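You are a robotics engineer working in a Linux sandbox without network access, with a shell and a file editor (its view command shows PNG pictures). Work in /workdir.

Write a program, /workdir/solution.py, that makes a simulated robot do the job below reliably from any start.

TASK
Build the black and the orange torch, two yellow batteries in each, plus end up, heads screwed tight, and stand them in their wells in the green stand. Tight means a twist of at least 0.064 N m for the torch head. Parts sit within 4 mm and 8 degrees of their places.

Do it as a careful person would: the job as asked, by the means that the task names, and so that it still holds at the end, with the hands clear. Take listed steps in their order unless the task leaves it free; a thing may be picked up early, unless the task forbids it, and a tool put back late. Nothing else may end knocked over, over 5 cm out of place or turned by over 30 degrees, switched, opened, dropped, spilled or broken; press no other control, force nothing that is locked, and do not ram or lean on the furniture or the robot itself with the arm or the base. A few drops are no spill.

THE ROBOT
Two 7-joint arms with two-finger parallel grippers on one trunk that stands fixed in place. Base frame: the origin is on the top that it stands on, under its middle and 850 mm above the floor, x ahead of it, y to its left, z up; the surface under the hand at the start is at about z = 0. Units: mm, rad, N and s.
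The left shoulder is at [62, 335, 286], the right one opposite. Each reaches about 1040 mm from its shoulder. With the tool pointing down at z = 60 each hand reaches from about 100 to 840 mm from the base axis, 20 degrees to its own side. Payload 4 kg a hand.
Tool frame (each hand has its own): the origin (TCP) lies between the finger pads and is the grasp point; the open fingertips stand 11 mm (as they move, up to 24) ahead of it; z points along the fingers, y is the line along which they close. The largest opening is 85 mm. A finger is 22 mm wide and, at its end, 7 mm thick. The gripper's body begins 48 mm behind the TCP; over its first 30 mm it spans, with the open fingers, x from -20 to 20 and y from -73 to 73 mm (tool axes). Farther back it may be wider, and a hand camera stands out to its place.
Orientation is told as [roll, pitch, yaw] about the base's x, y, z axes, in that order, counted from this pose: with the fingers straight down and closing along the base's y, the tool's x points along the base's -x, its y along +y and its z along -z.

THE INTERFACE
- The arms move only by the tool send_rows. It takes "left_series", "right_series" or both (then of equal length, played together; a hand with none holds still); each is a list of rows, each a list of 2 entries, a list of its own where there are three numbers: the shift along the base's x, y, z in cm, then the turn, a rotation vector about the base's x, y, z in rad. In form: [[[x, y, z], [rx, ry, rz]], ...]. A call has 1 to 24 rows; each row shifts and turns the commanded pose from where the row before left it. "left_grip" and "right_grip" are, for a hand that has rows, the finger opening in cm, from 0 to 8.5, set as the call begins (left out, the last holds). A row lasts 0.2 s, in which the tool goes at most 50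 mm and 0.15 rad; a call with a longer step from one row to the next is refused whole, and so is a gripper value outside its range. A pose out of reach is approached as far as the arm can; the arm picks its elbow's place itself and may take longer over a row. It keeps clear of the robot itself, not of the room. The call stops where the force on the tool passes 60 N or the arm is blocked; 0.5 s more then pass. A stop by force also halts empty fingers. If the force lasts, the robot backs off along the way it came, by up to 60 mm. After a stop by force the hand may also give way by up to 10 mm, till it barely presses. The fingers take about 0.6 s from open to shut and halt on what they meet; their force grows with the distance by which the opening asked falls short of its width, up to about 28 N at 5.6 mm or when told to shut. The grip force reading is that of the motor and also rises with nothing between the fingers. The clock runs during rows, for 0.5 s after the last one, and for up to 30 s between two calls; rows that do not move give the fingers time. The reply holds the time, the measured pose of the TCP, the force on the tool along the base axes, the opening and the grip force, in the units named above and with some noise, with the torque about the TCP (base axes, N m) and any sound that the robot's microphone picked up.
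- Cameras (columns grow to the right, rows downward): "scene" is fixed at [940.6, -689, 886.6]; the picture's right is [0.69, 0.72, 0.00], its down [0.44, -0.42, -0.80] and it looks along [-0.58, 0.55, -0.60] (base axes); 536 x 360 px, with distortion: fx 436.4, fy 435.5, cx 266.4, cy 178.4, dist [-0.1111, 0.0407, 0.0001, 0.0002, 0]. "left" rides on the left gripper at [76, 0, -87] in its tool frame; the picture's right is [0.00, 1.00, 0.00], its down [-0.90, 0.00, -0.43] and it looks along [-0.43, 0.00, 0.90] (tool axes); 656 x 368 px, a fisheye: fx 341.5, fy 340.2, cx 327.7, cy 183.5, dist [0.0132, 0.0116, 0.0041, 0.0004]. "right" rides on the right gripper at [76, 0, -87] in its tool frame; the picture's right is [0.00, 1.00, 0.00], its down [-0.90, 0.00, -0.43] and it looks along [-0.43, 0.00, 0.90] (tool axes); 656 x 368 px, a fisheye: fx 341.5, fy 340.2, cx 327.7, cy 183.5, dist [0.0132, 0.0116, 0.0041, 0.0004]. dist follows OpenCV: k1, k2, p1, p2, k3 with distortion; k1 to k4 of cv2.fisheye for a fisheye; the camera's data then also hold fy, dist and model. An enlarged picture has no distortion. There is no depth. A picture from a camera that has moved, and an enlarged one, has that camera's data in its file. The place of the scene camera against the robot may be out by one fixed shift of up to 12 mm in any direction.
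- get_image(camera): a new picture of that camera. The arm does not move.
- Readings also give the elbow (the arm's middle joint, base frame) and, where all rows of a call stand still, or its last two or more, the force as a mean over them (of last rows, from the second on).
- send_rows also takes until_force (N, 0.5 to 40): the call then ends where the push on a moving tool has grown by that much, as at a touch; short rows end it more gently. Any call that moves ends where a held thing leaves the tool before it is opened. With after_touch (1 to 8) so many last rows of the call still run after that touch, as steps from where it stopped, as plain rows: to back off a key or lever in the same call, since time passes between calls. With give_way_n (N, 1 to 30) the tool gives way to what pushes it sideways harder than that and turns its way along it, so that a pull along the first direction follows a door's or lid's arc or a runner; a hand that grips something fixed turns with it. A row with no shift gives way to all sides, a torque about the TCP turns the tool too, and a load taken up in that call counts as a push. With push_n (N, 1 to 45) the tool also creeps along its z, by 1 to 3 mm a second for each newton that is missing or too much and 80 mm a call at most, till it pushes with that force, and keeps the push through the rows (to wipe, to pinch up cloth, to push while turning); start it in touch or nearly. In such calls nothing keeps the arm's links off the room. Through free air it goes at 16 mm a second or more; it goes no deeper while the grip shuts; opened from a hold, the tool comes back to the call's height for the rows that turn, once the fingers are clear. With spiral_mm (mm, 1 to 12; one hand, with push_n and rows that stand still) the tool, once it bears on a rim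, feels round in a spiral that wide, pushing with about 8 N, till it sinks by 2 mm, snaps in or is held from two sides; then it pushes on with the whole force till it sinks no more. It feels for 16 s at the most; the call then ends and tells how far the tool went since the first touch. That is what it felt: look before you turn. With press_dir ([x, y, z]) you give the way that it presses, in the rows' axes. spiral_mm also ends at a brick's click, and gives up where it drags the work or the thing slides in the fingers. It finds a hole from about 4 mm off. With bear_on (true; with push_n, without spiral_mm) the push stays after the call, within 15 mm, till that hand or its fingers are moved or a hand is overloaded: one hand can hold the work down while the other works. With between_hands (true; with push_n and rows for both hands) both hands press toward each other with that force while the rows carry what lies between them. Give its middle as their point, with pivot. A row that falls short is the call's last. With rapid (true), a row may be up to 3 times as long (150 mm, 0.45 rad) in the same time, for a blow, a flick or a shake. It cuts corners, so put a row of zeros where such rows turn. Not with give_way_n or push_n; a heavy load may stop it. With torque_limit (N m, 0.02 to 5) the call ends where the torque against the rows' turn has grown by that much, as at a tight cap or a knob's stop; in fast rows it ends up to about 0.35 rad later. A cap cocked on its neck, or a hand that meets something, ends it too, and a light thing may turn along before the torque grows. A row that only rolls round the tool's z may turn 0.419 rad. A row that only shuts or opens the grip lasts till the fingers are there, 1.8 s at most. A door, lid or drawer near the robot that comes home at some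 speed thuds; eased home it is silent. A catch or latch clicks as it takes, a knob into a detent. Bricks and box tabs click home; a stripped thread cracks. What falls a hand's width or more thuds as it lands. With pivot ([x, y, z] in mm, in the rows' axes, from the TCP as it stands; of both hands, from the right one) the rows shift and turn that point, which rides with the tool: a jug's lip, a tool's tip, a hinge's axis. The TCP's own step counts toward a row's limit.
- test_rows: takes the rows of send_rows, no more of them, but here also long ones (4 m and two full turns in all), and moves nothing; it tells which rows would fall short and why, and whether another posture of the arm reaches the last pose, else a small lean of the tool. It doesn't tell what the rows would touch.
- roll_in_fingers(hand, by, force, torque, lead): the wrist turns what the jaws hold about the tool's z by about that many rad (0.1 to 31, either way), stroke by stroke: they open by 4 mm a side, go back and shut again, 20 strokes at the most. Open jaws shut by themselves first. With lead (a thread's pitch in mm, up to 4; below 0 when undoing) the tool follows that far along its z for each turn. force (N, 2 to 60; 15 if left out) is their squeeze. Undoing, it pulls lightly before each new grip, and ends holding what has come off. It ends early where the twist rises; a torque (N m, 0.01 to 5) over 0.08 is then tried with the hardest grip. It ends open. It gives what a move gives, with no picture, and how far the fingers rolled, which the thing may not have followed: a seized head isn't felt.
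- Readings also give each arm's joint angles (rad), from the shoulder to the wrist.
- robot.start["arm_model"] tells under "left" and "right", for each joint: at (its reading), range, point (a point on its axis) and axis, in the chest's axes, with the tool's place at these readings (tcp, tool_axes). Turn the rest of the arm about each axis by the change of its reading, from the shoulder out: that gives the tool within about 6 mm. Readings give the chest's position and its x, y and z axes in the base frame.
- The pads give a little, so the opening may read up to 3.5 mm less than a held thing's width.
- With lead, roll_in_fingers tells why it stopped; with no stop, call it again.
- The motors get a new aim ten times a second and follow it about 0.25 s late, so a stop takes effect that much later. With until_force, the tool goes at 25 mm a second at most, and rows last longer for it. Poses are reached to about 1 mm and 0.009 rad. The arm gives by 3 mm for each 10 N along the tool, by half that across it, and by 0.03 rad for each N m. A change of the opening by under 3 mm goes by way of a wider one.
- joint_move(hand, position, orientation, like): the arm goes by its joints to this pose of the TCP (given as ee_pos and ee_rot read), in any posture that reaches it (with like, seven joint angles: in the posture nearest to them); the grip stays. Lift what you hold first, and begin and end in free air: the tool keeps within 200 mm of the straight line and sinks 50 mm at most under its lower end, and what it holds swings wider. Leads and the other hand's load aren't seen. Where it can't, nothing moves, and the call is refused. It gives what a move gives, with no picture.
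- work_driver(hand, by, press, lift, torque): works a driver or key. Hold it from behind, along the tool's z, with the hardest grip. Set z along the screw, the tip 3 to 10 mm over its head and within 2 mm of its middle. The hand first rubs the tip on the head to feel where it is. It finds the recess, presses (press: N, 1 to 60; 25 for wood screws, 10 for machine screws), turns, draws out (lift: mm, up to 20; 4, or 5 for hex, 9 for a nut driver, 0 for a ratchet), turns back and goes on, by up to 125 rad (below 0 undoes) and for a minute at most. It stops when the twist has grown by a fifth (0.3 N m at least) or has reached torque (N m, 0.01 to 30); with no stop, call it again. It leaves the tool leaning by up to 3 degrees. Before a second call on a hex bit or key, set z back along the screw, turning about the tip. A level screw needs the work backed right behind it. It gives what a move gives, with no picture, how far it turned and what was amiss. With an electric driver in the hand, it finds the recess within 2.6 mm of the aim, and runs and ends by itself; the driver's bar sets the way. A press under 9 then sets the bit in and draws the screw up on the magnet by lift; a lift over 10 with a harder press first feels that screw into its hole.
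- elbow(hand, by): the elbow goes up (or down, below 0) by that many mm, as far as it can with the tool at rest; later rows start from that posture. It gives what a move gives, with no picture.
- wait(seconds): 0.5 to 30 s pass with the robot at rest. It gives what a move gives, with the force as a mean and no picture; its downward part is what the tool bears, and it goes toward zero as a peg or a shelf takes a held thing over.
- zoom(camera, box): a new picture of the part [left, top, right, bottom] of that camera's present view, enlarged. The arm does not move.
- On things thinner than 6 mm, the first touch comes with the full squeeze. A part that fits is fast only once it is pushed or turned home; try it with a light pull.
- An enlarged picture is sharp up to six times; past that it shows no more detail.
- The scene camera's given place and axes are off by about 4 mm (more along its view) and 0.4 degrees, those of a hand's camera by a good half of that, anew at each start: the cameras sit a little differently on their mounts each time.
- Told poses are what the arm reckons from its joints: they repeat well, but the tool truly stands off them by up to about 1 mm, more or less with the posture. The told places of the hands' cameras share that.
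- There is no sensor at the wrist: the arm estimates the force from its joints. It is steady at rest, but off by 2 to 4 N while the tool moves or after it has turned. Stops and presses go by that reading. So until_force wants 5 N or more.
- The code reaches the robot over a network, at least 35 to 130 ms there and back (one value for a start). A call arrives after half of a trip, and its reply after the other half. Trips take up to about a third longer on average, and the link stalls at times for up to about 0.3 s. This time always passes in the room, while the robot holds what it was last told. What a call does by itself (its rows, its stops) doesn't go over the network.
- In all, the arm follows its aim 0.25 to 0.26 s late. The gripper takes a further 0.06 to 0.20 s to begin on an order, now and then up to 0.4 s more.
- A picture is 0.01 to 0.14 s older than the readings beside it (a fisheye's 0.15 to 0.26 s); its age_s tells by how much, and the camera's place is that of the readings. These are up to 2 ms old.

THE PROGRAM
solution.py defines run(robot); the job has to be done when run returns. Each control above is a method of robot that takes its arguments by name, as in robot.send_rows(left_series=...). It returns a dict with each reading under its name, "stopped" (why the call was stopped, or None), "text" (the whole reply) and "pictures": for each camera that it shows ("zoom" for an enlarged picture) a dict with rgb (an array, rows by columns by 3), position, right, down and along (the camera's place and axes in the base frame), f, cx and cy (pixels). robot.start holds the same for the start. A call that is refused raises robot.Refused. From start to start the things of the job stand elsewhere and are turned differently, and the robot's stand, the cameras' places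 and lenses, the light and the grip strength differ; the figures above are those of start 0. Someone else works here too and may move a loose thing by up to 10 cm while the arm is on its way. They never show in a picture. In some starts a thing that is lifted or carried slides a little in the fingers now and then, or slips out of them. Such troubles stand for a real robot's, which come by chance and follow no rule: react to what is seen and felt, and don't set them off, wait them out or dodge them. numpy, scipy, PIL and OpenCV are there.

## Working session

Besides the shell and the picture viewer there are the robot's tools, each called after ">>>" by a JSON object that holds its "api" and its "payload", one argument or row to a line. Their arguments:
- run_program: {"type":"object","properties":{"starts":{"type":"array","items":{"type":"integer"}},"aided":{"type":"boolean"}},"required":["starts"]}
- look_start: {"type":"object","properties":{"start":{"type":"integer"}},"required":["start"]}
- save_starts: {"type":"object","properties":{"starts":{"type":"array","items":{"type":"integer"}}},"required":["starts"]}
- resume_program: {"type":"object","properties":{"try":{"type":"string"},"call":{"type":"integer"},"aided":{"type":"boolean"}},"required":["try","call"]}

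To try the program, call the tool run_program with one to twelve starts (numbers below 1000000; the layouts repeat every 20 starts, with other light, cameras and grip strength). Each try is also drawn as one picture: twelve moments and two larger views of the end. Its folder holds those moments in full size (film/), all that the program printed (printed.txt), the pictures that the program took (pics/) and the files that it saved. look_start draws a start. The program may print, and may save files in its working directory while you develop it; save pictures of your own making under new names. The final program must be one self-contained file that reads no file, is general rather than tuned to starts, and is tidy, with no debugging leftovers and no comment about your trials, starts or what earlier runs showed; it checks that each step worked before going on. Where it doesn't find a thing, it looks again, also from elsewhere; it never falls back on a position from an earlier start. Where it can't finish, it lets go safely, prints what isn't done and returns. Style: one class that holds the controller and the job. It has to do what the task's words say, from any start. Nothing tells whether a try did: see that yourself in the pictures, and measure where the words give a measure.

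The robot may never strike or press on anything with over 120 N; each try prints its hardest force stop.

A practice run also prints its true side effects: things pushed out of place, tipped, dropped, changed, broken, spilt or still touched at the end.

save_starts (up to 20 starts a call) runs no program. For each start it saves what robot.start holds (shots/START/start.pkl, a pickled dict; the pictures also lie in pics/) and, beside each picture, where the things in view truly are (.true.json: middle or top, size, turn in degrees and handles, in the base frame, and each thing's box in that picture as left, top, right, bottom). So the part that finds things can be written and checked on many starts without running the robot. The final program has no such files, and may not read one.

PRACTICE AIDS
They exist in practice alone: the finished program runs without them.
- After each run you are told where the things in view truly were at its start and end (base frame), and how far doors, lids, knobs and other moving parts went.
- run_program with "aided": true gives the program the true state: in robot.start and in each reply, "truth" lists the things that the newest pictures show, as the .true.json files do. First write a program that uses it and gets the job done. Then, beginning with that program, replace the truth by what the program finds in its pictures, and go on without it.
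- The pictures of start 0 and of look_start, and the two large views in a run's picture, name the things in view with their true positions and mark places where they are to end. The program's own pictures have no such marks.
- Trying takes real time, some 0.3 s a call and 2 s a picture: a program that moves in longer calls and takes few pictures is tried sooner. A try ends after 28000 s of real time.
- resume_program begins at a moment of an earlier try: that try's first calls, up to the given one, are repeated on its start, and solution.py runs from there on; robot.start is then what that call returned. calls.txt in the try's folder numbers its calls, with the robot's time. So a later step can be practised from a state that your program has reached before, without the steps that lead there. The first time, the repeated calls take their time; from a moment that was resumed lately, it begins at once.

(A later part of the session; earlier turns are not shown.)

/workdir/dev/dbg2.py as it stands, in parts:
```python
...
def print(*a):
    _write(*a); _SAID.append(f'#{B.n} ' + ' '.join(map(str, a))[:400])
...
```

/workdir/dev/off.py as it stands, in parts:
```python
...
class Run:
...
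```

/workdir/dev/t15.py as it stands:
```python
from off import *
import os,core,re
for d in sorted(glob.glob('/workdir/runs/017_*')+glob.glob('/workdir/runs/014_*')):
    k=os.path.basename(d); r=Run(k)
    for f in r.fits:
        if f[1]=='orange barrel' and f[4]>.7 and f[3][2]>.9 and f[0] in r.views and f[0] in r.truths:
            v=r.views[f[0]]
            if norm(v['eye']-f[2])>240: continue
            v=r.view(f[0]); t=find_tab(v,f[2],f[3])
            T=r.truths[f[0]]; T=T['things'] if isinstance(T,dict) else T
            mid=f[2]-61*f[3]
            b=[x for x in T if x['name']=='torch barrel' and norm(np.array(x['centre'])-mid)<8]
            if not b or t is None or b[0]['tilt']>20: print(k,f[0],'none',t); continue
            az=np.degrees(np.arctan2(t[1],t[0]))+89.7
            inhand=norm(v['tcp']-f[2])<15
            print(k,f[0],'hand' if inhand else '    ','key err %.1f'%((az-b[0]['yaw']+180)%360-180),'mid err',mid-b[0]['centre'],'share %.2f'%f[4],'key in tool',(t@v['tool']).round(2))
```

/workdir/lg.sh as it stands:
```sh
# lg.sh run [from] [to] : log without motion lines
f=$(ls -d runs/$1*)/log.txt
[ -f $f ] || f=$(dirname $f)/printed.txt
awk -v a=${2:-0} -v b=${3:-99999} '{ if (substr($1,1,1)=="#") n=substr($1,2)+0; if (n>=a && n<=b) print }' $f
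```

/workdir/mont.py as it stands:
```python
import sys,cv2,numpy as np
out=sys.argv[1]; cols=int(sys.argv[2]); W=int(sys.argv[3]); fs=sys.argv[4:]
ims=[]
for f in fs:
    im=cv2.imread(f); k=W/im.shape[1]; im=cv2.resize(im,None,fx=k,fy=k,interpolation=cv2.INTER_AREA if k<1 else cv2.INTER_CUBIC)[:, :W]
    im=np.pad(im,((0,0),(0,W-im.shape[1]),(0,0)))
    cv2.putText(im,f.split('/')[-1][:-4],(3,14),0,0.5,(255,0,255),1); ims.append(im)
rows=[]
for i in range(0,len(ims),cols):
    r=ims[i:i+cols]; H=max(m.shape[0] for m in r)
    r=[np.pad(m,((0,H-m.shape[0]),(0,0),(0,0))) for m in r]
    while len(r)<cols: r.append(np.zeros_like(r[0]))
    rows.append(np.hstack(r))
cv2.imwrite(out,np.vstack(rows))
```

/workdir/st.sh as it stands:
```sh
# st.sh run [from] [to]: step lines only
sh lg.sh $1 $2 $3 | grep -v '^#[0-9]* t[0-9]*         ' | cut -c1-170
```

```bash
cd /workdir && sh st.sh 017_start52 | tail -70; ls runs/017_start52 | head -20; python3 dev/t15.py 2>/dev/null | head -0; cd dev && python3 t15.py | cut -c1-170
```

```text
#183 t290    plan_grasp <orange barrel [  46.   -109.91  122.  ] [0. 0. 1.]> <seat tube [392.01 214.78 209.13]>
#183 t290     = <grasp right [  46.   -109.9   124.32] z[-0.13 -0.23 -0.97] x[ 0.48  0.84 -0.26] o53.0 True>
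#186 t294    take right <orange barrel [  46.   -109.91  122.  ] [0. 0. 1.]> <orange barrel [  46.   -109.91  122.  ] [0. 0. 1.]>
#187 t295     = True
#188 t297   insert right <seat tube [392.01 214.78 209.13]>
the orange barrel slipped from the right hand
#191 t303   sits <orange barrel None [0. 0. 1.]> <seat tube [392.01 214.78 209.13]> 108.00
#191 t303    confirm <orange barrel [393.01 213.1  222.99] [ 0.07 -0.12  0.99]>
#193 t305       fit orange rim top [395.24 214.07 222.95] axis [ 0.07 -0.12  0.99] share 0.13 n 61
#195 t308       fit orange rim top [394.75 215.31 223.13] axis [ 0.07 -0.12  0.99] share 0.16 n 69
#198 t312       fit orange rim top [391.76 214.9  223.3 ] axis [ 0.07 -0.12  0.99] share 0.07 n 106
#198 t312     = False
#198 t312    = False
#198 t312   pick <orange barrel None [ 0.07 -0.12  0.99]> <seat tube [392.01 214.78 209.13]>
#198 t312    search [<orange barrel None [ 0.07 -0.12  0.99]>]
#199 t312     recognise right [292.  32.  25.] [<orange barrel None [ 0.07 -0.12  0.99]>] 16
#200 t312       fit orange barrel top [340.87  31.34  16.92] axis [ 1.    0.05 -0.  ] share 0.74 n 149
#200 t312      = True
#200 t312    plan_grasp <orange barrel [340.87  31.34  16.92] [ 1.    0.05 -0.  ]> <seat tube [392.01 214.78 209.13]>
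no hand can grip the orange barrel
#200 t312   pick <orange barrel None [ 1.    0.05 -0.  ]> <seat tube [392.01 214.78 209.13]>
#200 t312    search [<orange barrel None [ 1.    0.05 -0.  ]>]
#201 t312     recognise right [282.  32.  25.] [<orange barrel None [ 1.    0.05 -0.  ]>] 16
#202 t312       fit orange barrel top [341.21  30.96  16.92] axis [ 1.    0.05 -0.01] share 0.68 n 149
#202 t312      = True
#202 t312    plan_grasp <orange barrel [341.21  30.96  16.92] [ 1.    0.05 -0.01]> <seat tube [392.01 214.78 209.13]>
no hand can grip the orange barrel
#202 t312   pick <orange barrel None [ 1.    0.05 -0.01]> <seat tube [392.01 214.78 209.13]>
#202 t312    search [<orange barrel None [ 1.    0.05 -0.01]>]
#203 t312     recognise right [284.  32.  25.] [<orange barrel None [ 1.    0.05 -0.01]>] 16
#204 t312       fit orange barrel top [341.27  30.77  16.97] axis [ 1.    0.05 -0.01] share 0.72 n 149
#204 t312      = False
#204 t312     recognise right [256.  30.  25.] [<orange barrel None [ 1.    0.05 -0.01]>] 16
#205 t312       fit orange barrel top [341.14  30.93  16.85] axis [ 1.    0.05 -0.  ] share 0.68 n 149
#205 t312      = False
#205 t312     recognise right [312.  36.  25.] [<orange barrel None [ 1.    0.05 -0.01]>] 16
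#206 t312       fit orange barrel top [341.28  31.2   17.03] axis [ 1.    0.05 -0.01] share 0.72 n 149
#206 t312      = False
#206 t312     recognise right [228.  28.  25.] [<orange barrel None [ 1.    0.05 -0.01]>] 16
#207 t312       fit orange barrel top [340.93  31.79  16.78] axis [ 1.    0.06 -0.  ] share 0.64 n 149
#207 t312      = False
#207 t312     recognise right [340.  34.  25.] [<orange barrel None [ 1.    0.05 -0.01]>] 16
#208 t312       fit orange barrel top [341.27  30.78  17.06] axis [ 1.    0.05 -0.  ] share 0.72 n 149
#208 t312      = False
#208 t312     recognise right [672. 728.  25.] [<orange barrel None [ 1.    0.05 -0.01]>] 16
#209 t312       fit orange barrel top [690.74 768.91 122.01] axis [-0. -0.  1.] share 0.60 n 38
#209 t312       fit orange barrel top [689.54 768.53  -0.03] axis [ 0.  0. -1.] share 0.60 n 39
#209 t312      = False
#212 t322     recognise right [228.  26.  25.] [<orange barrel None [ 1.    0.05 -0.01]>] 16
#213 t322       fit orange barrel top [217.99  22.52  16.51] axis [-1.   -0.06  0.02] share 0.83 n 146
#213 t322      = False
#213 t322     recognise right [256.  30.  25.] [<orange barrel None [ 1.    0.05 -0.01]>] 16
#214 t322       fit orange barrel top [217.99  22.55  16.49] axis [-1.   -0.06  0.02] share 0.84 n 146
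#214 t322      = False
#218 t330     recognise right [290.  30.  25.] [<orange barrel None [ 1.    0.05 -0.01]>] 16
#219 t330       fit orange barrel top [338.51  31.32  16.49] axis [1.   0.07 0.02] share 0.82 n 146
#219 t330      = False
#221 t333     recognise right [318.  38.  25.] [<orange barrel None [ 1.    0.05 -0.01]>] 16
#222 t333       fit orange barrel top [216.32  22.5   16.68] axis [-1.   -0.07 -0.01] share 0.90 n 102
#222 t333      = False
#225 t338     recognise right [340.  30.  25.] [<orange barrel None [ 1.    0.05 -0.01]>] 16
#226 t338       fit orange barrel top [339.92  32.89  16.75] axis [1.   0.06 0.  ] share 0.88 n 117
#226 t338      = False
#236 t354     recognise right [672. 744.  25.] [<orange barrel None [ 1.    0.05 -0.01]>] 16
#237 t354      = False
#237 t354     recognise right [700. 766.  25.] [<orange barrel None [ 1.    0.05 -0.01]>] 16
#238 t354      = False
Stopped: not to be found: orange barrel. Not done: put the orange barrel in the tube; load the orange barrel; screw on the orange head; stand the orange torch in its well
#259 t391 withdraw
#262 t398 END cpu 26
calls.txt
f004_001.jpg
f004_002.jpg
f006_003.jpg
f006_004.jpg
f008_005.jpg
f009_006.jpg
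f010_007.jpg
f015_008.jpg
f015_009.jpg
f029_010.jpg
f030_011.jpg
f031_012.jpg
f035_013.jpg
f039_014.jpg
f041_015.jpg
f043_016.jpg
f045_017.jpg
f047_018.jpg
f047_019.jpg
014_start40 169      key err -1.0 mid err [ 0.64  0.34 -0.13] share 0.87 key in tool [-0.77  0.61 -0.21]
014_start40 178 hand key err -65.9 mid err [ 0.28  0.03 -0.18] share 0.81 key in tool [-0.92  0.31  0.24]
014_start40 184 hand key err -72.3 mid err [ 0.21  0.7  -0.16] share 0.85 key in tool [-0.95  0.21  0.25]
014_start40 195      key err -1.3 mid err [-0.19 -0.08 -0.14] share 0.85 key in tool [ 0.55  0.83 -0.01]
014_start40 204 none None
014_start42 152      key err -0.4 mid err [-0.78  1.58 -0.04] share 0.93 key in tool [0.79 0.62 0.01]
014_start42 161 none None
014_start43 158 none None
014_start43 160      key err 0.6 mid err [-0.25  0.54 -0.36] share 1.00 key in tool [-0.51 -0.85 -0.15]
014_start43 169 none None
014_start44 166 none [-0.9  -0.43  0.02]
014_start44 176 none [-0.9  -0.43  0.  ]
014_start44 186 none [-0.6 -0.8  0. ]
014_start44 204 none [-0.83 -0.55 -0.03]
014_start44 214 none [-0.99 -0.1   0.06]
014_start44 223 none [-0.92 -0.39  0.  ]
014_start44 241 none [-1.    0.01  0.07]
014_start44 251 none [-0.99  0.07  0.08]
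014_start44 261 none [-0.86 -0.5   0.  ]
014_start44 277 none [-0.85  0.53 -0.  ]
014_start47 159      key err -0.3 mid err [-1.   -0.18 -0.08] share 0.98 key in tool [ 0.85 -0.17 -0.49]
014_start47 166 hand key err -2.3 mid err [ 1.8  -0.6  -0.79] share 0.98 key in tool [ 0.86 -0.14 -0.49]
014_start47 175 hand key err -0.4 mid err [ 1.97 -0.23 -0.98] share 0.97 key in tool [ 0.85 -0.18 -0.49]
014_start51 192 none [-0.98 -0.18  0.06]
014_start51 202 none None
014_start51 212 none [-0.77 -0.63  0.01]
014_start51 226 none [-0.97 -0.22  0.05]
014_start51 235 none [-0.94  0.34  0.1 ]
014_start51 244 none None
014_start51 258 none [-0.91 -0.41  0.03]
014_start51 268 none [-0.98 -0.17  0.06]
014_start51 277 none [-0.94 -0.34  0.  ]
014_start51 293 none [-0.77  0.64  0.01]
017_start52 183      key err -1.0 mid err [-1.12 -1.17 -0.08] share 0.93 key in tool [ 0.09  1.   -0.02]
017_start53 171      key err 0.7 mid err [ 0.35  0.9  -0.02] share 0.89 key in tool [ 0.7  -0.69  0.18]
017_start53 184 hand key err 1.1 mid err [ 1.25  0.42 -0.63] share 0.94 key in tool [ 0.97  0.01 -0.26]
017_start54 174      key err -0.4 mid err [-0.76 -0.72 -0.1 ] share 0.99 key in tool [ 0.96 -0.05  0.27]
017_start54 185 hand key err 1.8 mid err [ 1.7  -0.86 -0.74] share 0.95 key in tool [ 0.96 -0.08 -0.25]
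017_start55 226      key err -0.3 mid err [-1.18 -0.   -0.1 ] share 1.00 key in tool [-0.77  0.64 -0.01]
017_start55 237 hand key err -4.7 mid err [ 1.19  0.08 -0.01] share 1.00 key in tool [-0.79  0.62 -0.  ]
017_start56 180      key err 0.7 mid err [-0.34 -0.54 -0.09] share 0.94 key in tool [ 0.7  -0.71  0.01]
017_start56 191 hand key err 1.3 mid err [ 1.12 -0.   -0.76] share 0.92 key in tool [ 0.7  -0.71  0.01]
017_start58 173      key err -1.0 mid err [-0.2  -0.56 -0.11] share 1.00 key in tool [ 0.93  0.28 -0.25]
017_start58 185 hand key err -0.8 mid err [ 1.01 -0.11 -1.99] share 0.97 key in tool [ 0.96  0.04 -0.26]
017_start59 175      key err -0.3 mid err [ 0.38  0.72 -0.08] share 0.88 key in tool [-0.97  0.02  0.25]
017_start59 186 hand key err 0.2 mid err [ 0.51  0.42 -0.76] share 0.97 key in tool [-0.93 -0.25 -0.26]
017_start61 163      key err -0.7 mid err [ 0.37  0.16 -0.07] share 0.98 key in tool [ 0.99 -0.17 -0.  ]
017_start61 176 hand key err -0.0 mid err [1.35 0.76 0.07] share 0.98 key in tool [ 0.9  -0.43  0.01]
017_start64 175      key err -0.3 mid err [-0.03 -0.02 -0.09] share 0.95 key in tool [ 0.75 -0.63 -0.2 ]
017_start64 188 hand key err -43.1 mid err [1.13 0.27 0.39] share 0.81 key in tool [-0.73  0.65  0.2 ]
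017_start64 208 none None
017_start64 217      key err 0.1 mid err [ 0.98  1.04 -0.09] share 0.99 key in tool [-0.81 -0.54 -0.22]
017_start64 227 hand key err -0.5 mid err [ 0.35  0.66 -1.49] share 0.96 key in tool [-0.8  -0.56 -0.21]
017_start65 173      key err 0.8 mid err [ 0.21 -0.13 -0.02] share 1.00 key in tool [-0.66 -0.75 -0.  ]
017_start65 184 hand key err 7.1 mid err [0.76 0.51 0.31] share 0.99 key in tool [-0.72 -0.69 -0.  ]
```

```bash
cd /workdir/runs/017_start60 && python3 ../../mont.py /workdir/v/m.png 3 520 v091.png v095.png f095_*.jpg v106.png v107.png; ls f095*; cd /workdir/dev; python3 -c "
from off import *
r=Run('017_start60')
T=r.truths[95]; T=T['things'] if isinstance(T,dict) else T
for t in T: print(t)
"
```

```text
f095_032.jpg
f095_033.jpg
{'name': 'torch barrel', 'centre': [338.0, 270.0, 162.0], 'size': [33.0, 34.0, 122.0], 'yaw': -81.0, 'tilt': 8, 'foot_top_z': [99.0, 226.0]}
{'name': 'long life battery', 'centre': [469.0, 337.0, 13.0], 'size': [26.0, 26.0, 50.0], 'yaw': -121.0, 'tilt': 90, 'foot_top_z': [0.0, 26.0]}
{'name': 'long life battery', 'centre': [284.0, -174.0, 25.0], 'size': [26.0, 26.0, 50.0], 'yaw': -2.0, 'tilt': 0, 'foot_top_z': [0.0, 50.0]}
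{'name': 'torch barrel', 'centre': [287.0, -124.0, 61.0], 'size': [33.0, 34.0, 122.0], 'yaw': -67.0, 'tilt': 0, 'foot_top_z': [0.0, 122.0]}
{'name': 'long life battery', 'centre': [71.0, -133.0, 25.0], 'size': [26.0, 26.0, 50.0], 'yaw': 52.0, 'tilt': 0, 'foot_top_z': [0.0, 50.0]}
{'name': 'long life battery', 'centre': [157.0, 161.0, 25.0], 'size': [26.0, 26.0, 50.0], 'yaw': 106.0, 'tilt': 0, 'foot_top_z': [0.0, 50.0]}
{'name': 'torch head', 'centre': [323.0, 177.0, 51.0], 'size': [43.0, 43.0, 30.0], 'yaw': -90.0, 'tilt': 180, 'foot_top_z': [36.0, 66.0]}
{'name': 'torch head', 'centre': [207.0, -97.0, 15.0], 'size': [43.0, 43.0, 30.0], 'yaw': -87.0, 'tilt': 0, 'foot_top_z': [0.0, 30.0]}
{'name': 'optical fibre', 'centre': [372.0, 274.0, 97.0], 'corners': [[376.0, 269.0, 100.0], [368.0, 283.0, 48.0], [359.0, 276.0, 144.0], [375.0, 269.0, 95.0]], 'top_z': 145.0}
{'name': 'banana plug', 'centre': [448.0, 159.0, 6.0], 'size': [12.0, 12.0, 53.0], 'yaw': -62.0, 'tilt': 90, 'foot_top_z': [-2.0, 13.0]}
{'name': 'optical fibre', 'centre': [309.0, 309.0, 106.0], 'corners': [[331.0, 326.0, 48.0], [312.0, 330.0, 88.0], [299.0, 278.0, 147.0], [314.0, 269.0, 146.0]], 'top_z': 147.0}
{'name': 'sprung fixture plate', 'centre': [324.0, 245.0, 57.0], 'handles': [[288.0, 155.0, 42.0]], 'moves': 'slides', 'axis': [0.0, 0.0, -1.0], 'now': -0.0, 'shut_open': [0.0, 4.0]}
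{'name': 'black torch switch', 'centre': [320.0, 265.0, 181.0], 'handles': [[319.0, 265.0, 181.0]], 'moves': 'slides', 'axis': [0.07, -0.12, 0.99], 'now': -0.0, 'shut_open': [0.0, 7.0]}
{'name': 'black test lead', 'centre': [586.0, 106.0, 8.0], 'corners': [[593.0, 16.0, 24.0], [595.0, 213.0, 4.0], [595.0, 213.0, 8.0], [593.0, 16.0, 24.0]], 'top_z': 25.0}
{'name': 'white wire', 'centre': [482.0, 569.0, 2.0], 'corners': [[519.0, 575.0, 2.0], [501.0, 652.0, 2.0], [433.0, 591.0, 2.0], [464.0, 515.0, 2.0]], 'top_z': 2.0}
{'name': 'tester contact slider', 'centre': [230.0, -477.0, 40.0], 'handles': [[230.0, -477.0, 51.0]], 'moves': 'slides', 'axis': [0.0, -1.0, 0.0], 'now': 30.0, 'shut_open': [0.0, 30.0]}
```

View /workdir/v/m.png

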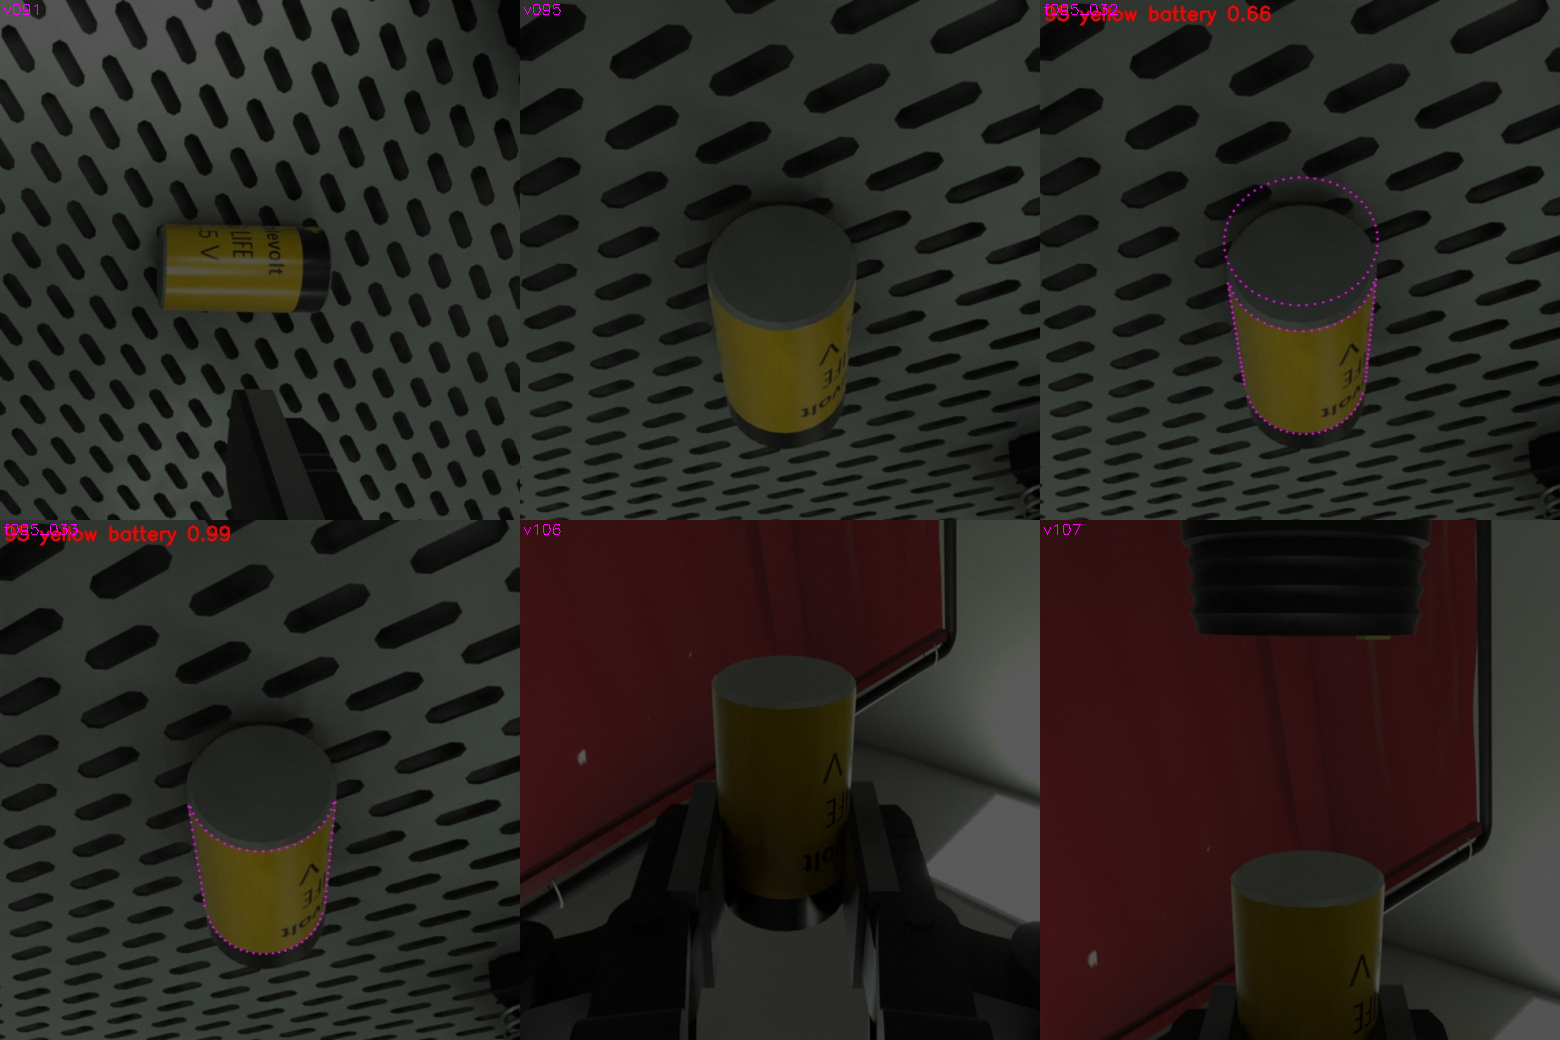

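```bash
cd /workdir && sh lg.sh 017_start55 226 252 | cut -c1-210; echo; sh lg.sh 017_start64 175 245 | grep -v "send . n1[0-9]" | cut -c1-200
```

```text
#226 t330       fit orange barrel top [ 262.72 -159.01  121.9 ] axis [-0. -0.  1.] share 1.00 n 215
#226 t330       fit orange barrel top [ 262.57 -159.26   -0.12] axis [ 0.  0. -1.] share 0.96 n 123
#226 t330     key [ 0.09  1.   -0.  ]
#226 t330    plan_grasp <orange barrel [ 262.69 -159.04  122.  ] [-0.  0.  1.]> <seat tube [391.6  265.43 208.09]>
#226 t330     = <grasp left [ 262.69 -159.04  122.27] z[ 0. -0. -1.] x[-0.71 -0.71  0.  ] o53.0 True>
#227 t331         send l n2 p[262.6, -159.9, 153.7] F[1.8, 3.3, -0.2] w53.0 g0.1 e7 q  
#228 t332         send l n1 p[262.0, -158.7, 154.9] F[1.5, 2.2, 0.5] w53.0 g0.1 e8 q  
#229 t333         send l n1 p[263.0, -158.6, 154.8] F[1.8, 2.0, 0.8] w53.0 g0.2 e7 q  
#230 t333         send l n1 p[262.8, -158.7, 154.8] F[1.9, 1.6, -1.1] w53.0 g0.0 e8 q  
#231 t336         send l n9 p[262.7, -159.6, 121.8] F[0.2, -1.0, 0.8] w53.0 g0.1 e7 q[1.2, 0.7, 0.1, 1.5, -0.1, 1.0, 1.2] {'until_force': 7} 
#231 t336    take left <orange barrel [ 262.69 -159.04  122.  ] [-0.  0.  1.]> <orange barrel [ 262.69 -159.04  122.  ] [-0.  0.  1.]>
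#232 t337         send l n1 p[262.8, -158.4, 122.1] F[-0.7, 0.8, 0.6] w32.3 g35.4 e7 q {'left_grip': 0.0} 
#232 t337     = True
#233 t338         send l n3 p[262.6, -158.8, 157.9] F[-0.3, -1.8, -0.7] w32.3 g35.6 e6 q  
#233 t338   insert left <seat tube [391.6  265.43 208.09]>
#234 t341         send l n10 p[301.5, 11.7, 306.3] F[0.1, -2.5, 0.6] w32.3 g36.0 e17 q[1.1, 0.3, 0.3, 1.6, -0.1, 1.4, 0.9]  
#235 t343         send l n10 p[361.1, 273.9, 366.4] F[0.6, -2.3, -0.2] w32.0 g35.6 e6 q[0.8, 0.0, 0.6, 1.6, 0.1, 1.6, 0.3]  
#236 t346         join l n0 p[361.1, 273.6, 366.2] F[1.4, -0.8, 1.4] w32.0 g36.0 e2 q[0.4, 0.1, 0.1, 1.6, 0.1, 1.6, 0.3]  
#236 t346    gauge left
#237 t346       fit orange barrel top [360.76 273.71 366.37] axis [ 0.07 -0.12  0.99] share 1.00 n 141
#237 t346     = True
#237 t346     hold <orange barrel [-0.36  0.07 -0.13] [ 0.01  0.   -1.  ]> [-0.79  0.62 -0.  ]
#238 t346       fit tube top [392.24 265.32 208.09] axis [ 0.07 -0.12  0.99] share 0.91 n 150
#239 t347         send l n3 p[403.4, 247.5, 356.4] F[-1.1, -0.5, -1.0] w32.0 g35.9 e2 q  
#240 t348         send l n1 p[400.7, 250.2, 334.7] F[-0.4, 0.5, -0.9] w32.0 g36.1 e2 q  
#241 t348         send l n1 p[401.9, 249.9, 335.0] F[-0.3, 0.1, -1.4] w32.0 g35.6 e2 q  
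#241 t348    lower left <seat tube [392.23 265.33 208.03]> 95.00
#242 t350         send l n24 p[401.7, 250.3, 327.5] F[0.5, -1.1, 2.7] w32.0 g35.6 e2 q[0.4, 0.2, 0.1, 1.6, 0.1, 1.5, 0.2] {'until_force': 5} STOP stopped in row 6 (left hand): the force on the tool changed by a
#243 t351         send l n24 p[401.6, 250.2, 327.5] F[0.7, 1.3, 0.9] w32.0 g35.6 e2 q[0.4, 0.2, 0.1, 1.6, 0.1, 1.5, 0.2] {'until_force': 5} STOP stopped in row 3 (left hand): the force on the tool changed by as
#243 t351     = 1.09
#243 t351    feel_in left <seat tube [392.23 265.33 208.03]>
#244 t364         send l n3 p[398.2, 257.6, 266.2] F[-1.1, 0.2, 1.0] w32.0 g35.3 e3 q {'push_n': 4, 'spiral_mm': 4} 
#244 t364         >> ['the left tool went since the first touch: [-3.6, 7.4, -61.3]']
#244 t364    lower left <seat tube [392.23 265.33 208.03]> 95.00
#245 t366         send l n17 p[397.4, 257.6, 261.9] F[1.7, -1.6, 0.5] w32.0 g35.5 e3 q[0.4, 0.2, 0.1, 1.8, 0.1, 1.3, 0.2] {'until_force': 5} STOP stopped in row 5 (left hand): the force on the tool changed by a
#246 t367         send l n14 p[397.4, 257.7, 261.9] F[-1.7, 2.9, 0.5] w32.0 g35.7 e3 q[0.4, 0.2, 0.1, 1.8, 0.1, 1.3, 0.2] {'until_force': 5} STOP stopped in row 3 (left hand): the force on the tool changed by a
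#247 t368         send l n14 p[397.4, 257.7, 261.9] F[0.1, -0.6, 1.6] w32.0 g36.2 e3 q[0.4, 0.2, 0.1, 1.8, 0.1, 1.3, 0.2] {'until_force': 5} STOP stopped in row 3 (left hand): the force on the tool changed by a
#247 t368     = 67.23
#247 t368    feel_in left <seat tube [392.23 265.33 208.03]>
#248 t375         send l n3 p[394.9, 262.3, 229.9] F[1.4, 1.9, 2.1] w32.0 g36.3 e4 q {'push_n': 4, 'spiral_mm': 4} STOP stopped in row 3 (left hand): it sank and bears again, or is held from two sides; the comm
#248 t375         >> ['the left tool went since the first touch: [-2.5, 4.6, -32.0]', 'heard: click']
#249 t376         send l n1 p[394.9, 262.3, 229.8] F[1.3, 1.9, 1.8] w49.3 g0.0 e4 q {'left_grip': 4.9} 
#250 t378         send l n3 p[398.4, 256.7, 274.8] F[0.0, -1.6, -2.1] w49.3 g0.1 e2 q  
#250 t378   sits <orange barrel [ 262.69 -159.04  122.  ] [-0.  0.  1.]> <seat tube [392.23 265.33 208.03]> 108.00
#250 t378    confirm <orange barrel [393.22 263.65 221.89] [ 0.07 -0.12  0.99]>
#251 t379         send l n4 p[400.5, 261.5, 289.5] F[1.5, -0.2, -2.7] w49.3 g0.1 e2 q[0.3, 0.1, 0.2, 1.8, -0.0, 1.2, 0.0]  
#252 t379       fit orange rim top [393.62 263.26 221.84] axis [ 0.07 -0.12  0.99] share 1.00 n 106
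#252 t379     = True
#252 t379    = True
#252 t379 load_batteries orange
#252 t379  bring <yellow battery [ 334.04 -102.99   50.  ] [-0.  0.  1.]> <seat orange rim [393.61 263.26 221.82]> .
#252 t379   pick <yellow battery [ 334.04 -102.99   50.  ] [-0.  0.  1.]> <seat orange rim [393.61 263.26 221.82]>
#252 t379    plan_grasp <yellow battery [ 334.04 -102.99   50.  ] [-0.  0.  1.]> <seat orange rim [393.61 263.26 221.82]>
#252 t379     = <grasp left [ 334.04 -102.99   51.  ] z[ 0. -0. -1.] x[ 0.5  -0.87  0.  ] o46.0 True>

#175 t260       fit orange barrel top [ 165.01 -126.07  121.91] axis [ 0. -0.  1.] share 0.95 n 215
#175 t260       fit orange barrel top [ 165.26 -126.04   -0.14] axis [-0.  0. -1.] share 0.82 n 147
#175 t260     key [ 0.91  0.41 -0.  ]
#175 t260    plan_grasp <orange barrel [ 165.07 -126.08  122.  ] [-0.  0.  1.]> <seat tube [391.28 215.59 208.51]>
#175 t260     = <grasp right [ 165.07 -126.08  124.32] z[ 0.13 -0.22 -0.97] x[-0.48  0.84 -0.26] o53.0 True>
#177 t265         join r n0 p[166.2, -124.8, 174.1] F[0.7, -0.4, -0.5] w53.6 g0.0 e10 q[1.0, 0.1, -0.1, 2.3, 0.0, 0.9, -0.1]  
#178 t267         send r n9 p[165.3, -126.4, 156.5] F[1.1, 0.3, 0.2] w53.6 g0.0 e22 q[1.1, 0.2, -0.2, 2.3, 0.3, 0.9, 0.5]  
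#179 t268         send r n1 p[165.4, -126.5, 156.6] F[0.9, 0.0, 0.2] w53.6 g0.0 e22 q  
#180 t269         send r n1 p[164.5, -125.6, 156.6] F[1.5, -0.1, -0.4] w53.6 g0.0 e22 q  
#181 t270         send r n1 p[165.5, -126.4, 156.4] F[1.4, 0.3, 0.0] w53.6 g0.1 e22 q  
#182 t272         send r n9 p[165.6, -126.1, 123.8] F[-0.7, -0.1, -0.7] w53.6 g0.1 e26 q[1.2, 0.3, -0.2, 2.3, 0.3, 0.8, 0.4] {'until_force': 7} 
#182 t272    take right <orange barrel [ 165.07 -126.08  122.  ] [-0.  0.  1.]> <orange barrel [ 165.07 -126.08  122.  ] [-0.  0.  1.]>
#183 t273         send r n1 p[165.5, -126.1, 123.9] F[-0.7, -0.5, -0.3] w32.9 g43.1 e26 q {'right_grip': 0.0} 
#183 t273     = True
#184 t274         send r n3 p[165.4, -126.7, 159.4] F[0.1, 0.3, -0.9] w32.9 g43.0 e22 q  
#184 t274   insert right <seat tube [391.28 215.59 208.51]>
#185 t277         send r n9 p[217.5, -40.2, 263.2] F[-0.9, -0.4, -0.5] w32.9 g42.9 e9 q[1.1, 0.1, -0.1, 1.9, 0.1, 1.2, -0.2]  
#186 t279         send r n9 p[287.9, 71.1, 368.7] F[-1.5, -1.1, -1.0] w32.9 g42.7 e5 q[1.1, 0.3, 0.1, 1.3, -0.2, 1.4, -1.1]  
#187 t282         send r n9 p[395.5, 219.7, 367.8] F[-1.2, -1.3, -0.2] w32.9 g43.0 e21 q[1.0, 0.7, 0.3, 0.8, -0.5, 1.5, -2.1]  
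#187 t282    gauge right
#188 t282       fit orange barrel top [395.77 219.38 366.76] axis [ 0.06 -0.13  0.99] share 0.81 n 147
#188 t282     = True
#188 t282     hold <orange barrel [ 0.75 -0.2   0.8 ] [-0.26  0.01 -0.97]> [-0.73  0.65  0.2 ]
#189 t282       fit tube top [392.25 214.38 208.23] axis [ 0.07 -0.12  0.99] share 0.88 n 135
#190 t284         send r n7 p[402.6, 196.7, 358.6] F[-1.2, -0.5, -2.3] w32.9 g42.9 e1 q[0.8, 0.9, 0.1, 0.4, -0.5, 1.9, -1.4]  
#191 t285         send r n1 p[400.6, 198.8, 336.1] F[-1.6, 0.1, -1.2] w32.9 g42.8 e4 q  
#192 t285         send r n1 p[400.9, 198.6, 335.6] F[-1.3, -0.9, -1.5] w32.9 g42.9 e4 q  
#193 t286         send r n1 p[401.4, 199.7, 336.8] F[-1.2, -0.9, -2.0] w32.9 g42.9 e3 q  
#193 t286    lower right <seat tube [392.26 214.36 208.29]> 95.00
#194 t288         send r n24 p[400.2, 200.5, 324.5] F[-0.1, 0.1, 0.7] w32.9 g42.6 e4 q[0.8, 0.9, 0.1, 0.6, -0.5, 1.8, -1.4] {'until_force': 5} STOP stopped in row 9 (right hand): the force on the tool
#195 t294         send r n24 p[397.3, 205.9, 277.3] F[-0.7, 2.1, 0.9] w32.9 g42.6 e7 q[0.9, 0.8, 0.1, 0.7, -0.5, 1.6, -1.3] {'until_force': 5} 
#196 t296         send r n21 p[396.3, 207.6, 263.7] F[-2.3, 0.6, 0.1] w32.9 g42.8 e6 q[0.9, 0.8, 0.1, 0.8, -0.5, 1.6, -1.3] {'until_force': 5} STOP stopped in row 10 (right hand): the force on the too
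#198 t299     = 67.00
#198 t299    feel_in right <seat tube [392.26 214.36 208.29]>
#199 t309         send r n3 p[393.9, 212.5, 256.2] F[1.3, -0.1, -0.5] w32.9 g42.4 e7 q {'push_n': 4, 'spiral_mm': 4} STOP stopped in row 3 (right hand): it sank and bears again, or is held from two si
#199 t309         >> ['the right tool went since the first touch: [-2.5, 4.9, -7.5]']
#199 t309    lower right <seat tube [392.26 214.36 208.29]> 95.00
#200 t310         >> ['heard: click']
#201 t312         send r n8 p[393.5, 213.0, 251.1] F[-0.1, -0.3, 1.2] w32.9 g43.4 e6 q[0.9, 0.9, 0.1, 0.7, -0.4, 1.6, -1.3] {'until_force': 5} STOP stopped in row 4 (right hand): the force on the tool
#202 t313         send r n8 p[393.5, 213.0, 251.0] F[0.2, -0.4, 1.5] w32.9 g43.3 e7 q[0.9, 0.9, 0.1, 0.7, -0.4, 1.6, -1.3] {'until_force': 5} STOP stopped in row 4 (right hand): the force on the tool 
#202 t313     = 80.33
#202 t313    feel_in right <seat tube [392.26 214.36 208.29]>
#203 t330         send r n3 p[392.7, 213.4, 251.2] F[5.4, -6.8, 2.0] w32.9 g42.7 e7 q {'push_n': 4, 'spiral_mm': 4} 
#203 t330         >> ['the right tool went since the first touch: [-0.7, 0.5, 0.1]']
#203 t330    lower right <seat tube [392.26 214.36 208.29]> 95.00
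#204 t332         send r n8 p[393.1, 213.2, 251.1] F[0.0, 0.6, 2.6] w32.9 g42.5 e6 q[0.9, 0.9, 0.1, 0.7, -0.4, 1.6, -1.3] {'until_force': 5} STOP stopped in row 4 (right hand): the force on the tool c
#204 t332     = 80.06
the orange barrel did not go into the tube
#205 t334   set_down right <seat tube [392.26 214.36 208.29]>
#205 t334    plan_grasp <orange barrel [510. 210. 122.] [0. 0. 1.]> <seat tube [392.26 214.36 208.29]>
#205 t334     = <grasp right [510.   210.   124.32] z[-0.07  0.25 -0.97] x[ 0.25 -0.93 -0.26] o53.0 True>
#206 t337         send r n9 p[388.3, 37.5, 322.3] F[0.2, -0.5, -0.1] w32.9 g42.9 e21 q[0.8, 0.4, 0.2, 1.3, -0.4, 1.4, -1.8]  
#207 t339         send r n9 p[509.2, 211.3, 161.7] F[0.3, -1.6, 0.4] w32.9 g42.7 e30 q[0.9, 1.0, 0.3, 0.8, -0.5, 1.2, -2.1]  
#207 t339    gauge right
#208 t339       fit orange barrel top [509.36 211.04 159.78] axis [ 0.   -0.05  1.  ] share 0.93 n 150
#208 t339     = True
#208 t339     hold <orange barrel [ 0.76 -0.15  1.78] [-0.22  0.01 -0.98]> [-0.73  0.65  0.2 ]
#209 t340         send r n2 p[508.9, 210.3, 152.2] F[0.4, -0.2, 1.2] w32.9 g42.8 e32 q  
#210 t341         send r n1 p[510.3, 210.3, 131.7] F[-0.3, 0.2, -0.5] w32.9 g42.4 e31 q  
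#211 t342         send r n1 p[510.2, 210.3, 131.7] F[-0.2, 0.4, -0.1] w32.9 g42.8 e31 q  
#211 t342    lower right <seat None [510. 210.   0.]> 4
#212 t344         send r n6 p[510.2, 210.4, 123.5] F[0.2, -1.4, 0.3] w32.9 g43.1 e31 q[0.9, 1.0, 0.3, 0.8, -0.5, 1.2, -2.1] {'until_force': 5} STOP stopped in row 6 (right hand): the force on the tool
#212 t344     = 0.41
#213 t345         send r n1 p[510.2, 210.4, 123.4] F[0.2, -1.5, -0.1] w53.6 g0.0 e31 q {'right_grip': 5.3} 
#214 t346         send r n3 p[510.6, 209.3, 167.6] F[1.0, -0.9, 0.1] w53.3 g0.0 e30 q  
#214 t346   pick <orange barrel [510.12 209.92 122.  ] [0. 0. 1.]> <seat tube [392.26 214.36 208.29]>
#214 t346    plan_grasp <orange barrel [510.12 209.92 122.  ] [0. 0. 1.]> <seat tube [392.26 214.36 208.29]>
#214 t346     = <grasp right [510.12 209.92 124.32] z[ 0.22  0.13 -0.97] x[0.84 0.48 0.26] o53.0 True>
#215 t348         send r n9 p[521.7, 217.3, 182.5] F[0.2, -1.2, 0.8] w53.6 g0.0 e14 q[0.9, 0.9, 0.2, 0.8, -0.2, 1.2, -1.2]  
#216 t350         send r n8 p[531.1, 221.9, 194.3] F[0.3, -1.2, 1.4] w53.3 g0.1 e2 q[0.9, 0.9, 0.1, 0.8, 0.0, 1.2, -0.4]  
#216 t350    examine right <orange barrel [510.12 209.92 122.  ] [0. 0. 1.]>
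#217 t350       fit orange barrel top [510.01 210.07 121.91] axis [0. 0. 1.] share 0.99 n 216
#217 t350       fit orange barrel top [510.16 210.15  -0.12] axis [-0. -0. -1.] share 0.98 n 124
#217 t350     key [-1.    0.05  0.  ]
#217 t350    plan_grasp <orange barrel [510.05 210.09 122.  ] [0. 0. 1.]> <seat tube [392.26 214.36 208.29]>
#217 t350     = <grasp right [510.05 210.09 124.32] z[ 0.22  0.13 -0.97] x[0.84 0.48 0.26] o53.0 True>
#218 t353         send r n3 p[510.0, 209.6, 155.8] F[0.4, -0.2, 1.8] w53.3 g0.1 e3 q  
#219 t354         send r n1 p[510.4, 210.4, 156.4] F[-0.4, -0.2, 1.6] w53.6 g0.1 e3 q  
#220 t354         send r n1 p[509.9, 211.0, 156.9] F[-0.2, -0.5, 1.6] w53.6 g0.1 e3 q  
#221 t355         send r n1 p[510.7, 209.2, 156.2] F[-0.2, -0.5, 1.9] w53.3 g0.1 e2 q  
#222 t357         send r n8 p[509.1, 210.5, 124.5] F[1.6, 0.2, -0.7] w53.3 g0.1 e4 q[0.9, 0.9, 0.1, 1.0, 0.1, 1.0, -0.4] {'until_force': 7} 
#222 t357    take right <orange barrel [510.05 210.09 122.  ] [0. 0. 1.]> <orange barrel [510.05 210.09 122.  ] [0. 0. 1.]>
#223 t359         send r n1 p[509.2, 210.6, 124.8] F[1.9, 0.3, -0.7] w32.9 g43.1 e4 q {'right_grip': 0.0} 
#223 t359     = True
#224 t360         send r n3 p[509.9, 210.5, 160.0] F[1.3, -0.1, -1.3] w32.9 g42.8 e3 q  
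#224 t360   insert right <seat tube [392.26 214.36 208.29]>
#225 t362         send r n9 p[388.7, 41.5, 326.8] F[1.7, -0.6, -1.3] w32.9 g42.3 e5 q[0.8, 0.3, 0.0, 1.5, -0.0, 1.1, -0.4]  
#226 t365         send r n8 p[361.3, 169.3, 369.7] F[0.9, -0.6, 0.2] w32.9 g42.3 e10 q[1.0, 0.4, -0.0, 1.2, -0.0, 1.2, -0.3]  
#226 t365    gauge right
#227 t365       fit orange barrel top [360.82 169.6  365.93] axis [ 0.07 -0.12  0.99] share 0.96 n 162
#227 t365     = True
#227 t365     hold <orange barrel [-1.22 -0.01  3.61] [ 0.26 -0.01 -0.97]> [-0.8  -0.56 -0.21]
#228 t365       fit tube top [391.55 215.54 208.47] axis [ 0.07 -0.12  0.99] share 0.91 n 175
#229 t367         send r n3 p[402.8, 196.1, 361.8] F[0.6, -0.3, -1.2] w32.9 g43.1 e10 q  
#230 t368         send r n1 p[401.2, 200.6, 338.6] F[1.0, 0.1, -0.3] w32.9 g42.4 e11 q  
#231 t369         send r n1 p[401.5, 200.5, 338.3] F[1.0, -0.7, -0.2] w32.9 g43.0 e11 q  
#232 t369         send r n1 p[400.8, 199.9, 338.1] F[0.8, -1.1, -0.1] w32.9 g42.4 e11 q  
#232 t369    lower right <seat tube [391.55 215.54 208.48]> 95.00
#233 t375         send r n24 p[398.4, 204.9, 293.6] F[-1.2, 2.3, 0.4] w32.9 g42.5 e12 q[0.9, 0.6, -0.1, 1.2, -0.0, 1.1, -0.2] {'until_force': 5} 
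#234 t377         send r n24 p[397.5, 206.2, 282.3] F[-1.1, 0.8, -0.8] w32.9 g42.9 e12 q[0.9, 0.6, -0.1, 1.2, -0.0, 1.1, -0.2] {'until_force': 5} STOP stopped in row 9 (right hand): the force on the t
#235 t379         send r n22 p[397.3, 206.5, 279.8] F[-0.6, 1.0, 0.0] w32.9 g42.9 e12 q[0.9, 0.6, -0.1, 1.2, -0.0, 1.1, -0.2] {'until_force': 5} STOP stopped in row 6 (right hand): the force on the to
#236 t380         send r n21 p[397.2, 206.5, 279.8] F[-0.2, 1.0, 3.3] w32.9 g42.6 e12 q[0.9, 0.6, -0.1, 1.2, -0.0, 1.1, -0.2] {'until_force': 5} STOP stopped in row 4 (right hand): the force on the to
#237 t382         send r n21 p[397.2, 206.5, 279.8] F[-0.7, -0.4, 0.7] w32.9 g43.6 e12 q[0.9, 0.6, -0.1, 1.2, -0.0, 1.1, -0.2] {'until_force': 5} STOP stopped in row 5 (right hand): the force on the t
#237 t382     = 53.69
#237 t382    feel_in right <seat tube [391.55 215.54 208.48]>
#238 t391         send r n3 p[392.9, 213.8, 231.9] F[-1.3, -2.0, 0.3] w32.9 g43.2 e13 q {'push_n': 4, 'spiral_mm': 4} STOP stopped in row 3 (right hand): it sank and bears again, or is held from two s
#238 t391         >> ['the right tool went since the first touch: [-4.1, 7.2, -47.7]']
#239 t392         send r n1 p[392.8, 213.9, 231.5] F[-0.7, -1.5, -1.5] w48.7 g0.0 e13 q {'right_grip': 4.9} 
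#240 t393         send r n3 p[396.2, 208.0, 276.5] F[-0.5, 0.0, -0.7] w48.7 g0.0 e13 q  
#240 t393   sits <orange barrel [510.05 210.09 122.  ] [0. 0. 1.]> <seat tube [391.55 215.54 208.48]> 108.00
#240 t393    confirm <orange barrel [392.55 213.87 222.35] [ 0.07 -0.12  0.99]>
#241 t394         send r n3 p[404.2, 207.1, 294.2] F[0.0, -1.7, -1.5] w48.7 g0.2 e11 q  
#242 t394       fit orange rim top [393.4  213.23 222.15] axis [ 0.07 -0.12  0.99] share 0.99 n 106
#242 t394     = True
#242 t394    = True
#242 t394 load_batteries orange
#242 t394  bring <yellow battery [ 432.49 -149.64   50.  ] [-0.  0.  1.]> <seat orange rim [393.43 213.24 222.21]> .
#242 t394   pick <yellow battery [ 432.49 -149.64   50.  ] [-0.  0.  1.]> <seat orange rim [393.43 213.24 222.21]>
#242 t394    plan_grasp <yellow battery [ 432.49 -149.64   50.  ] [-0.  0.  1.]> <seat orange rim [393.43 213.24 222.21]>
#242 t394     = <grasp right [ 432.48 -149.63   53.03] z[ 0.18 -0.18 -0.97] x[-0.68  0.68 -0.26] o46.0 True>
#243 t396         send r n1 p[404.0, 207.3, 293.9] F[-0.3, -2.0, -0.9] w45.9 g0.0 e11 q {'right_grip': 4.6} 
#244 t399         send r n8 p[421.5, 0.3, 194.3] F[0.5, -0.5, -1.6] w45.9 g0.1 e30 q[0.7, 0.5, -0.2, 1.6, 0.2, 1.0, 0.6]  
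#245 t401         send r n7 p[431.6, -149.3, 122.4] F[0.6, -1.7, -2.1] w45.9 g0.0 e42 q[0.5, 0.5, -0.3, 2.0, 0.6, 0.8, 1.3]  
#245 t401    examine right <yellow battery [ 432.49 -149.64   50.  ] [-0.  0.  1.]>
```

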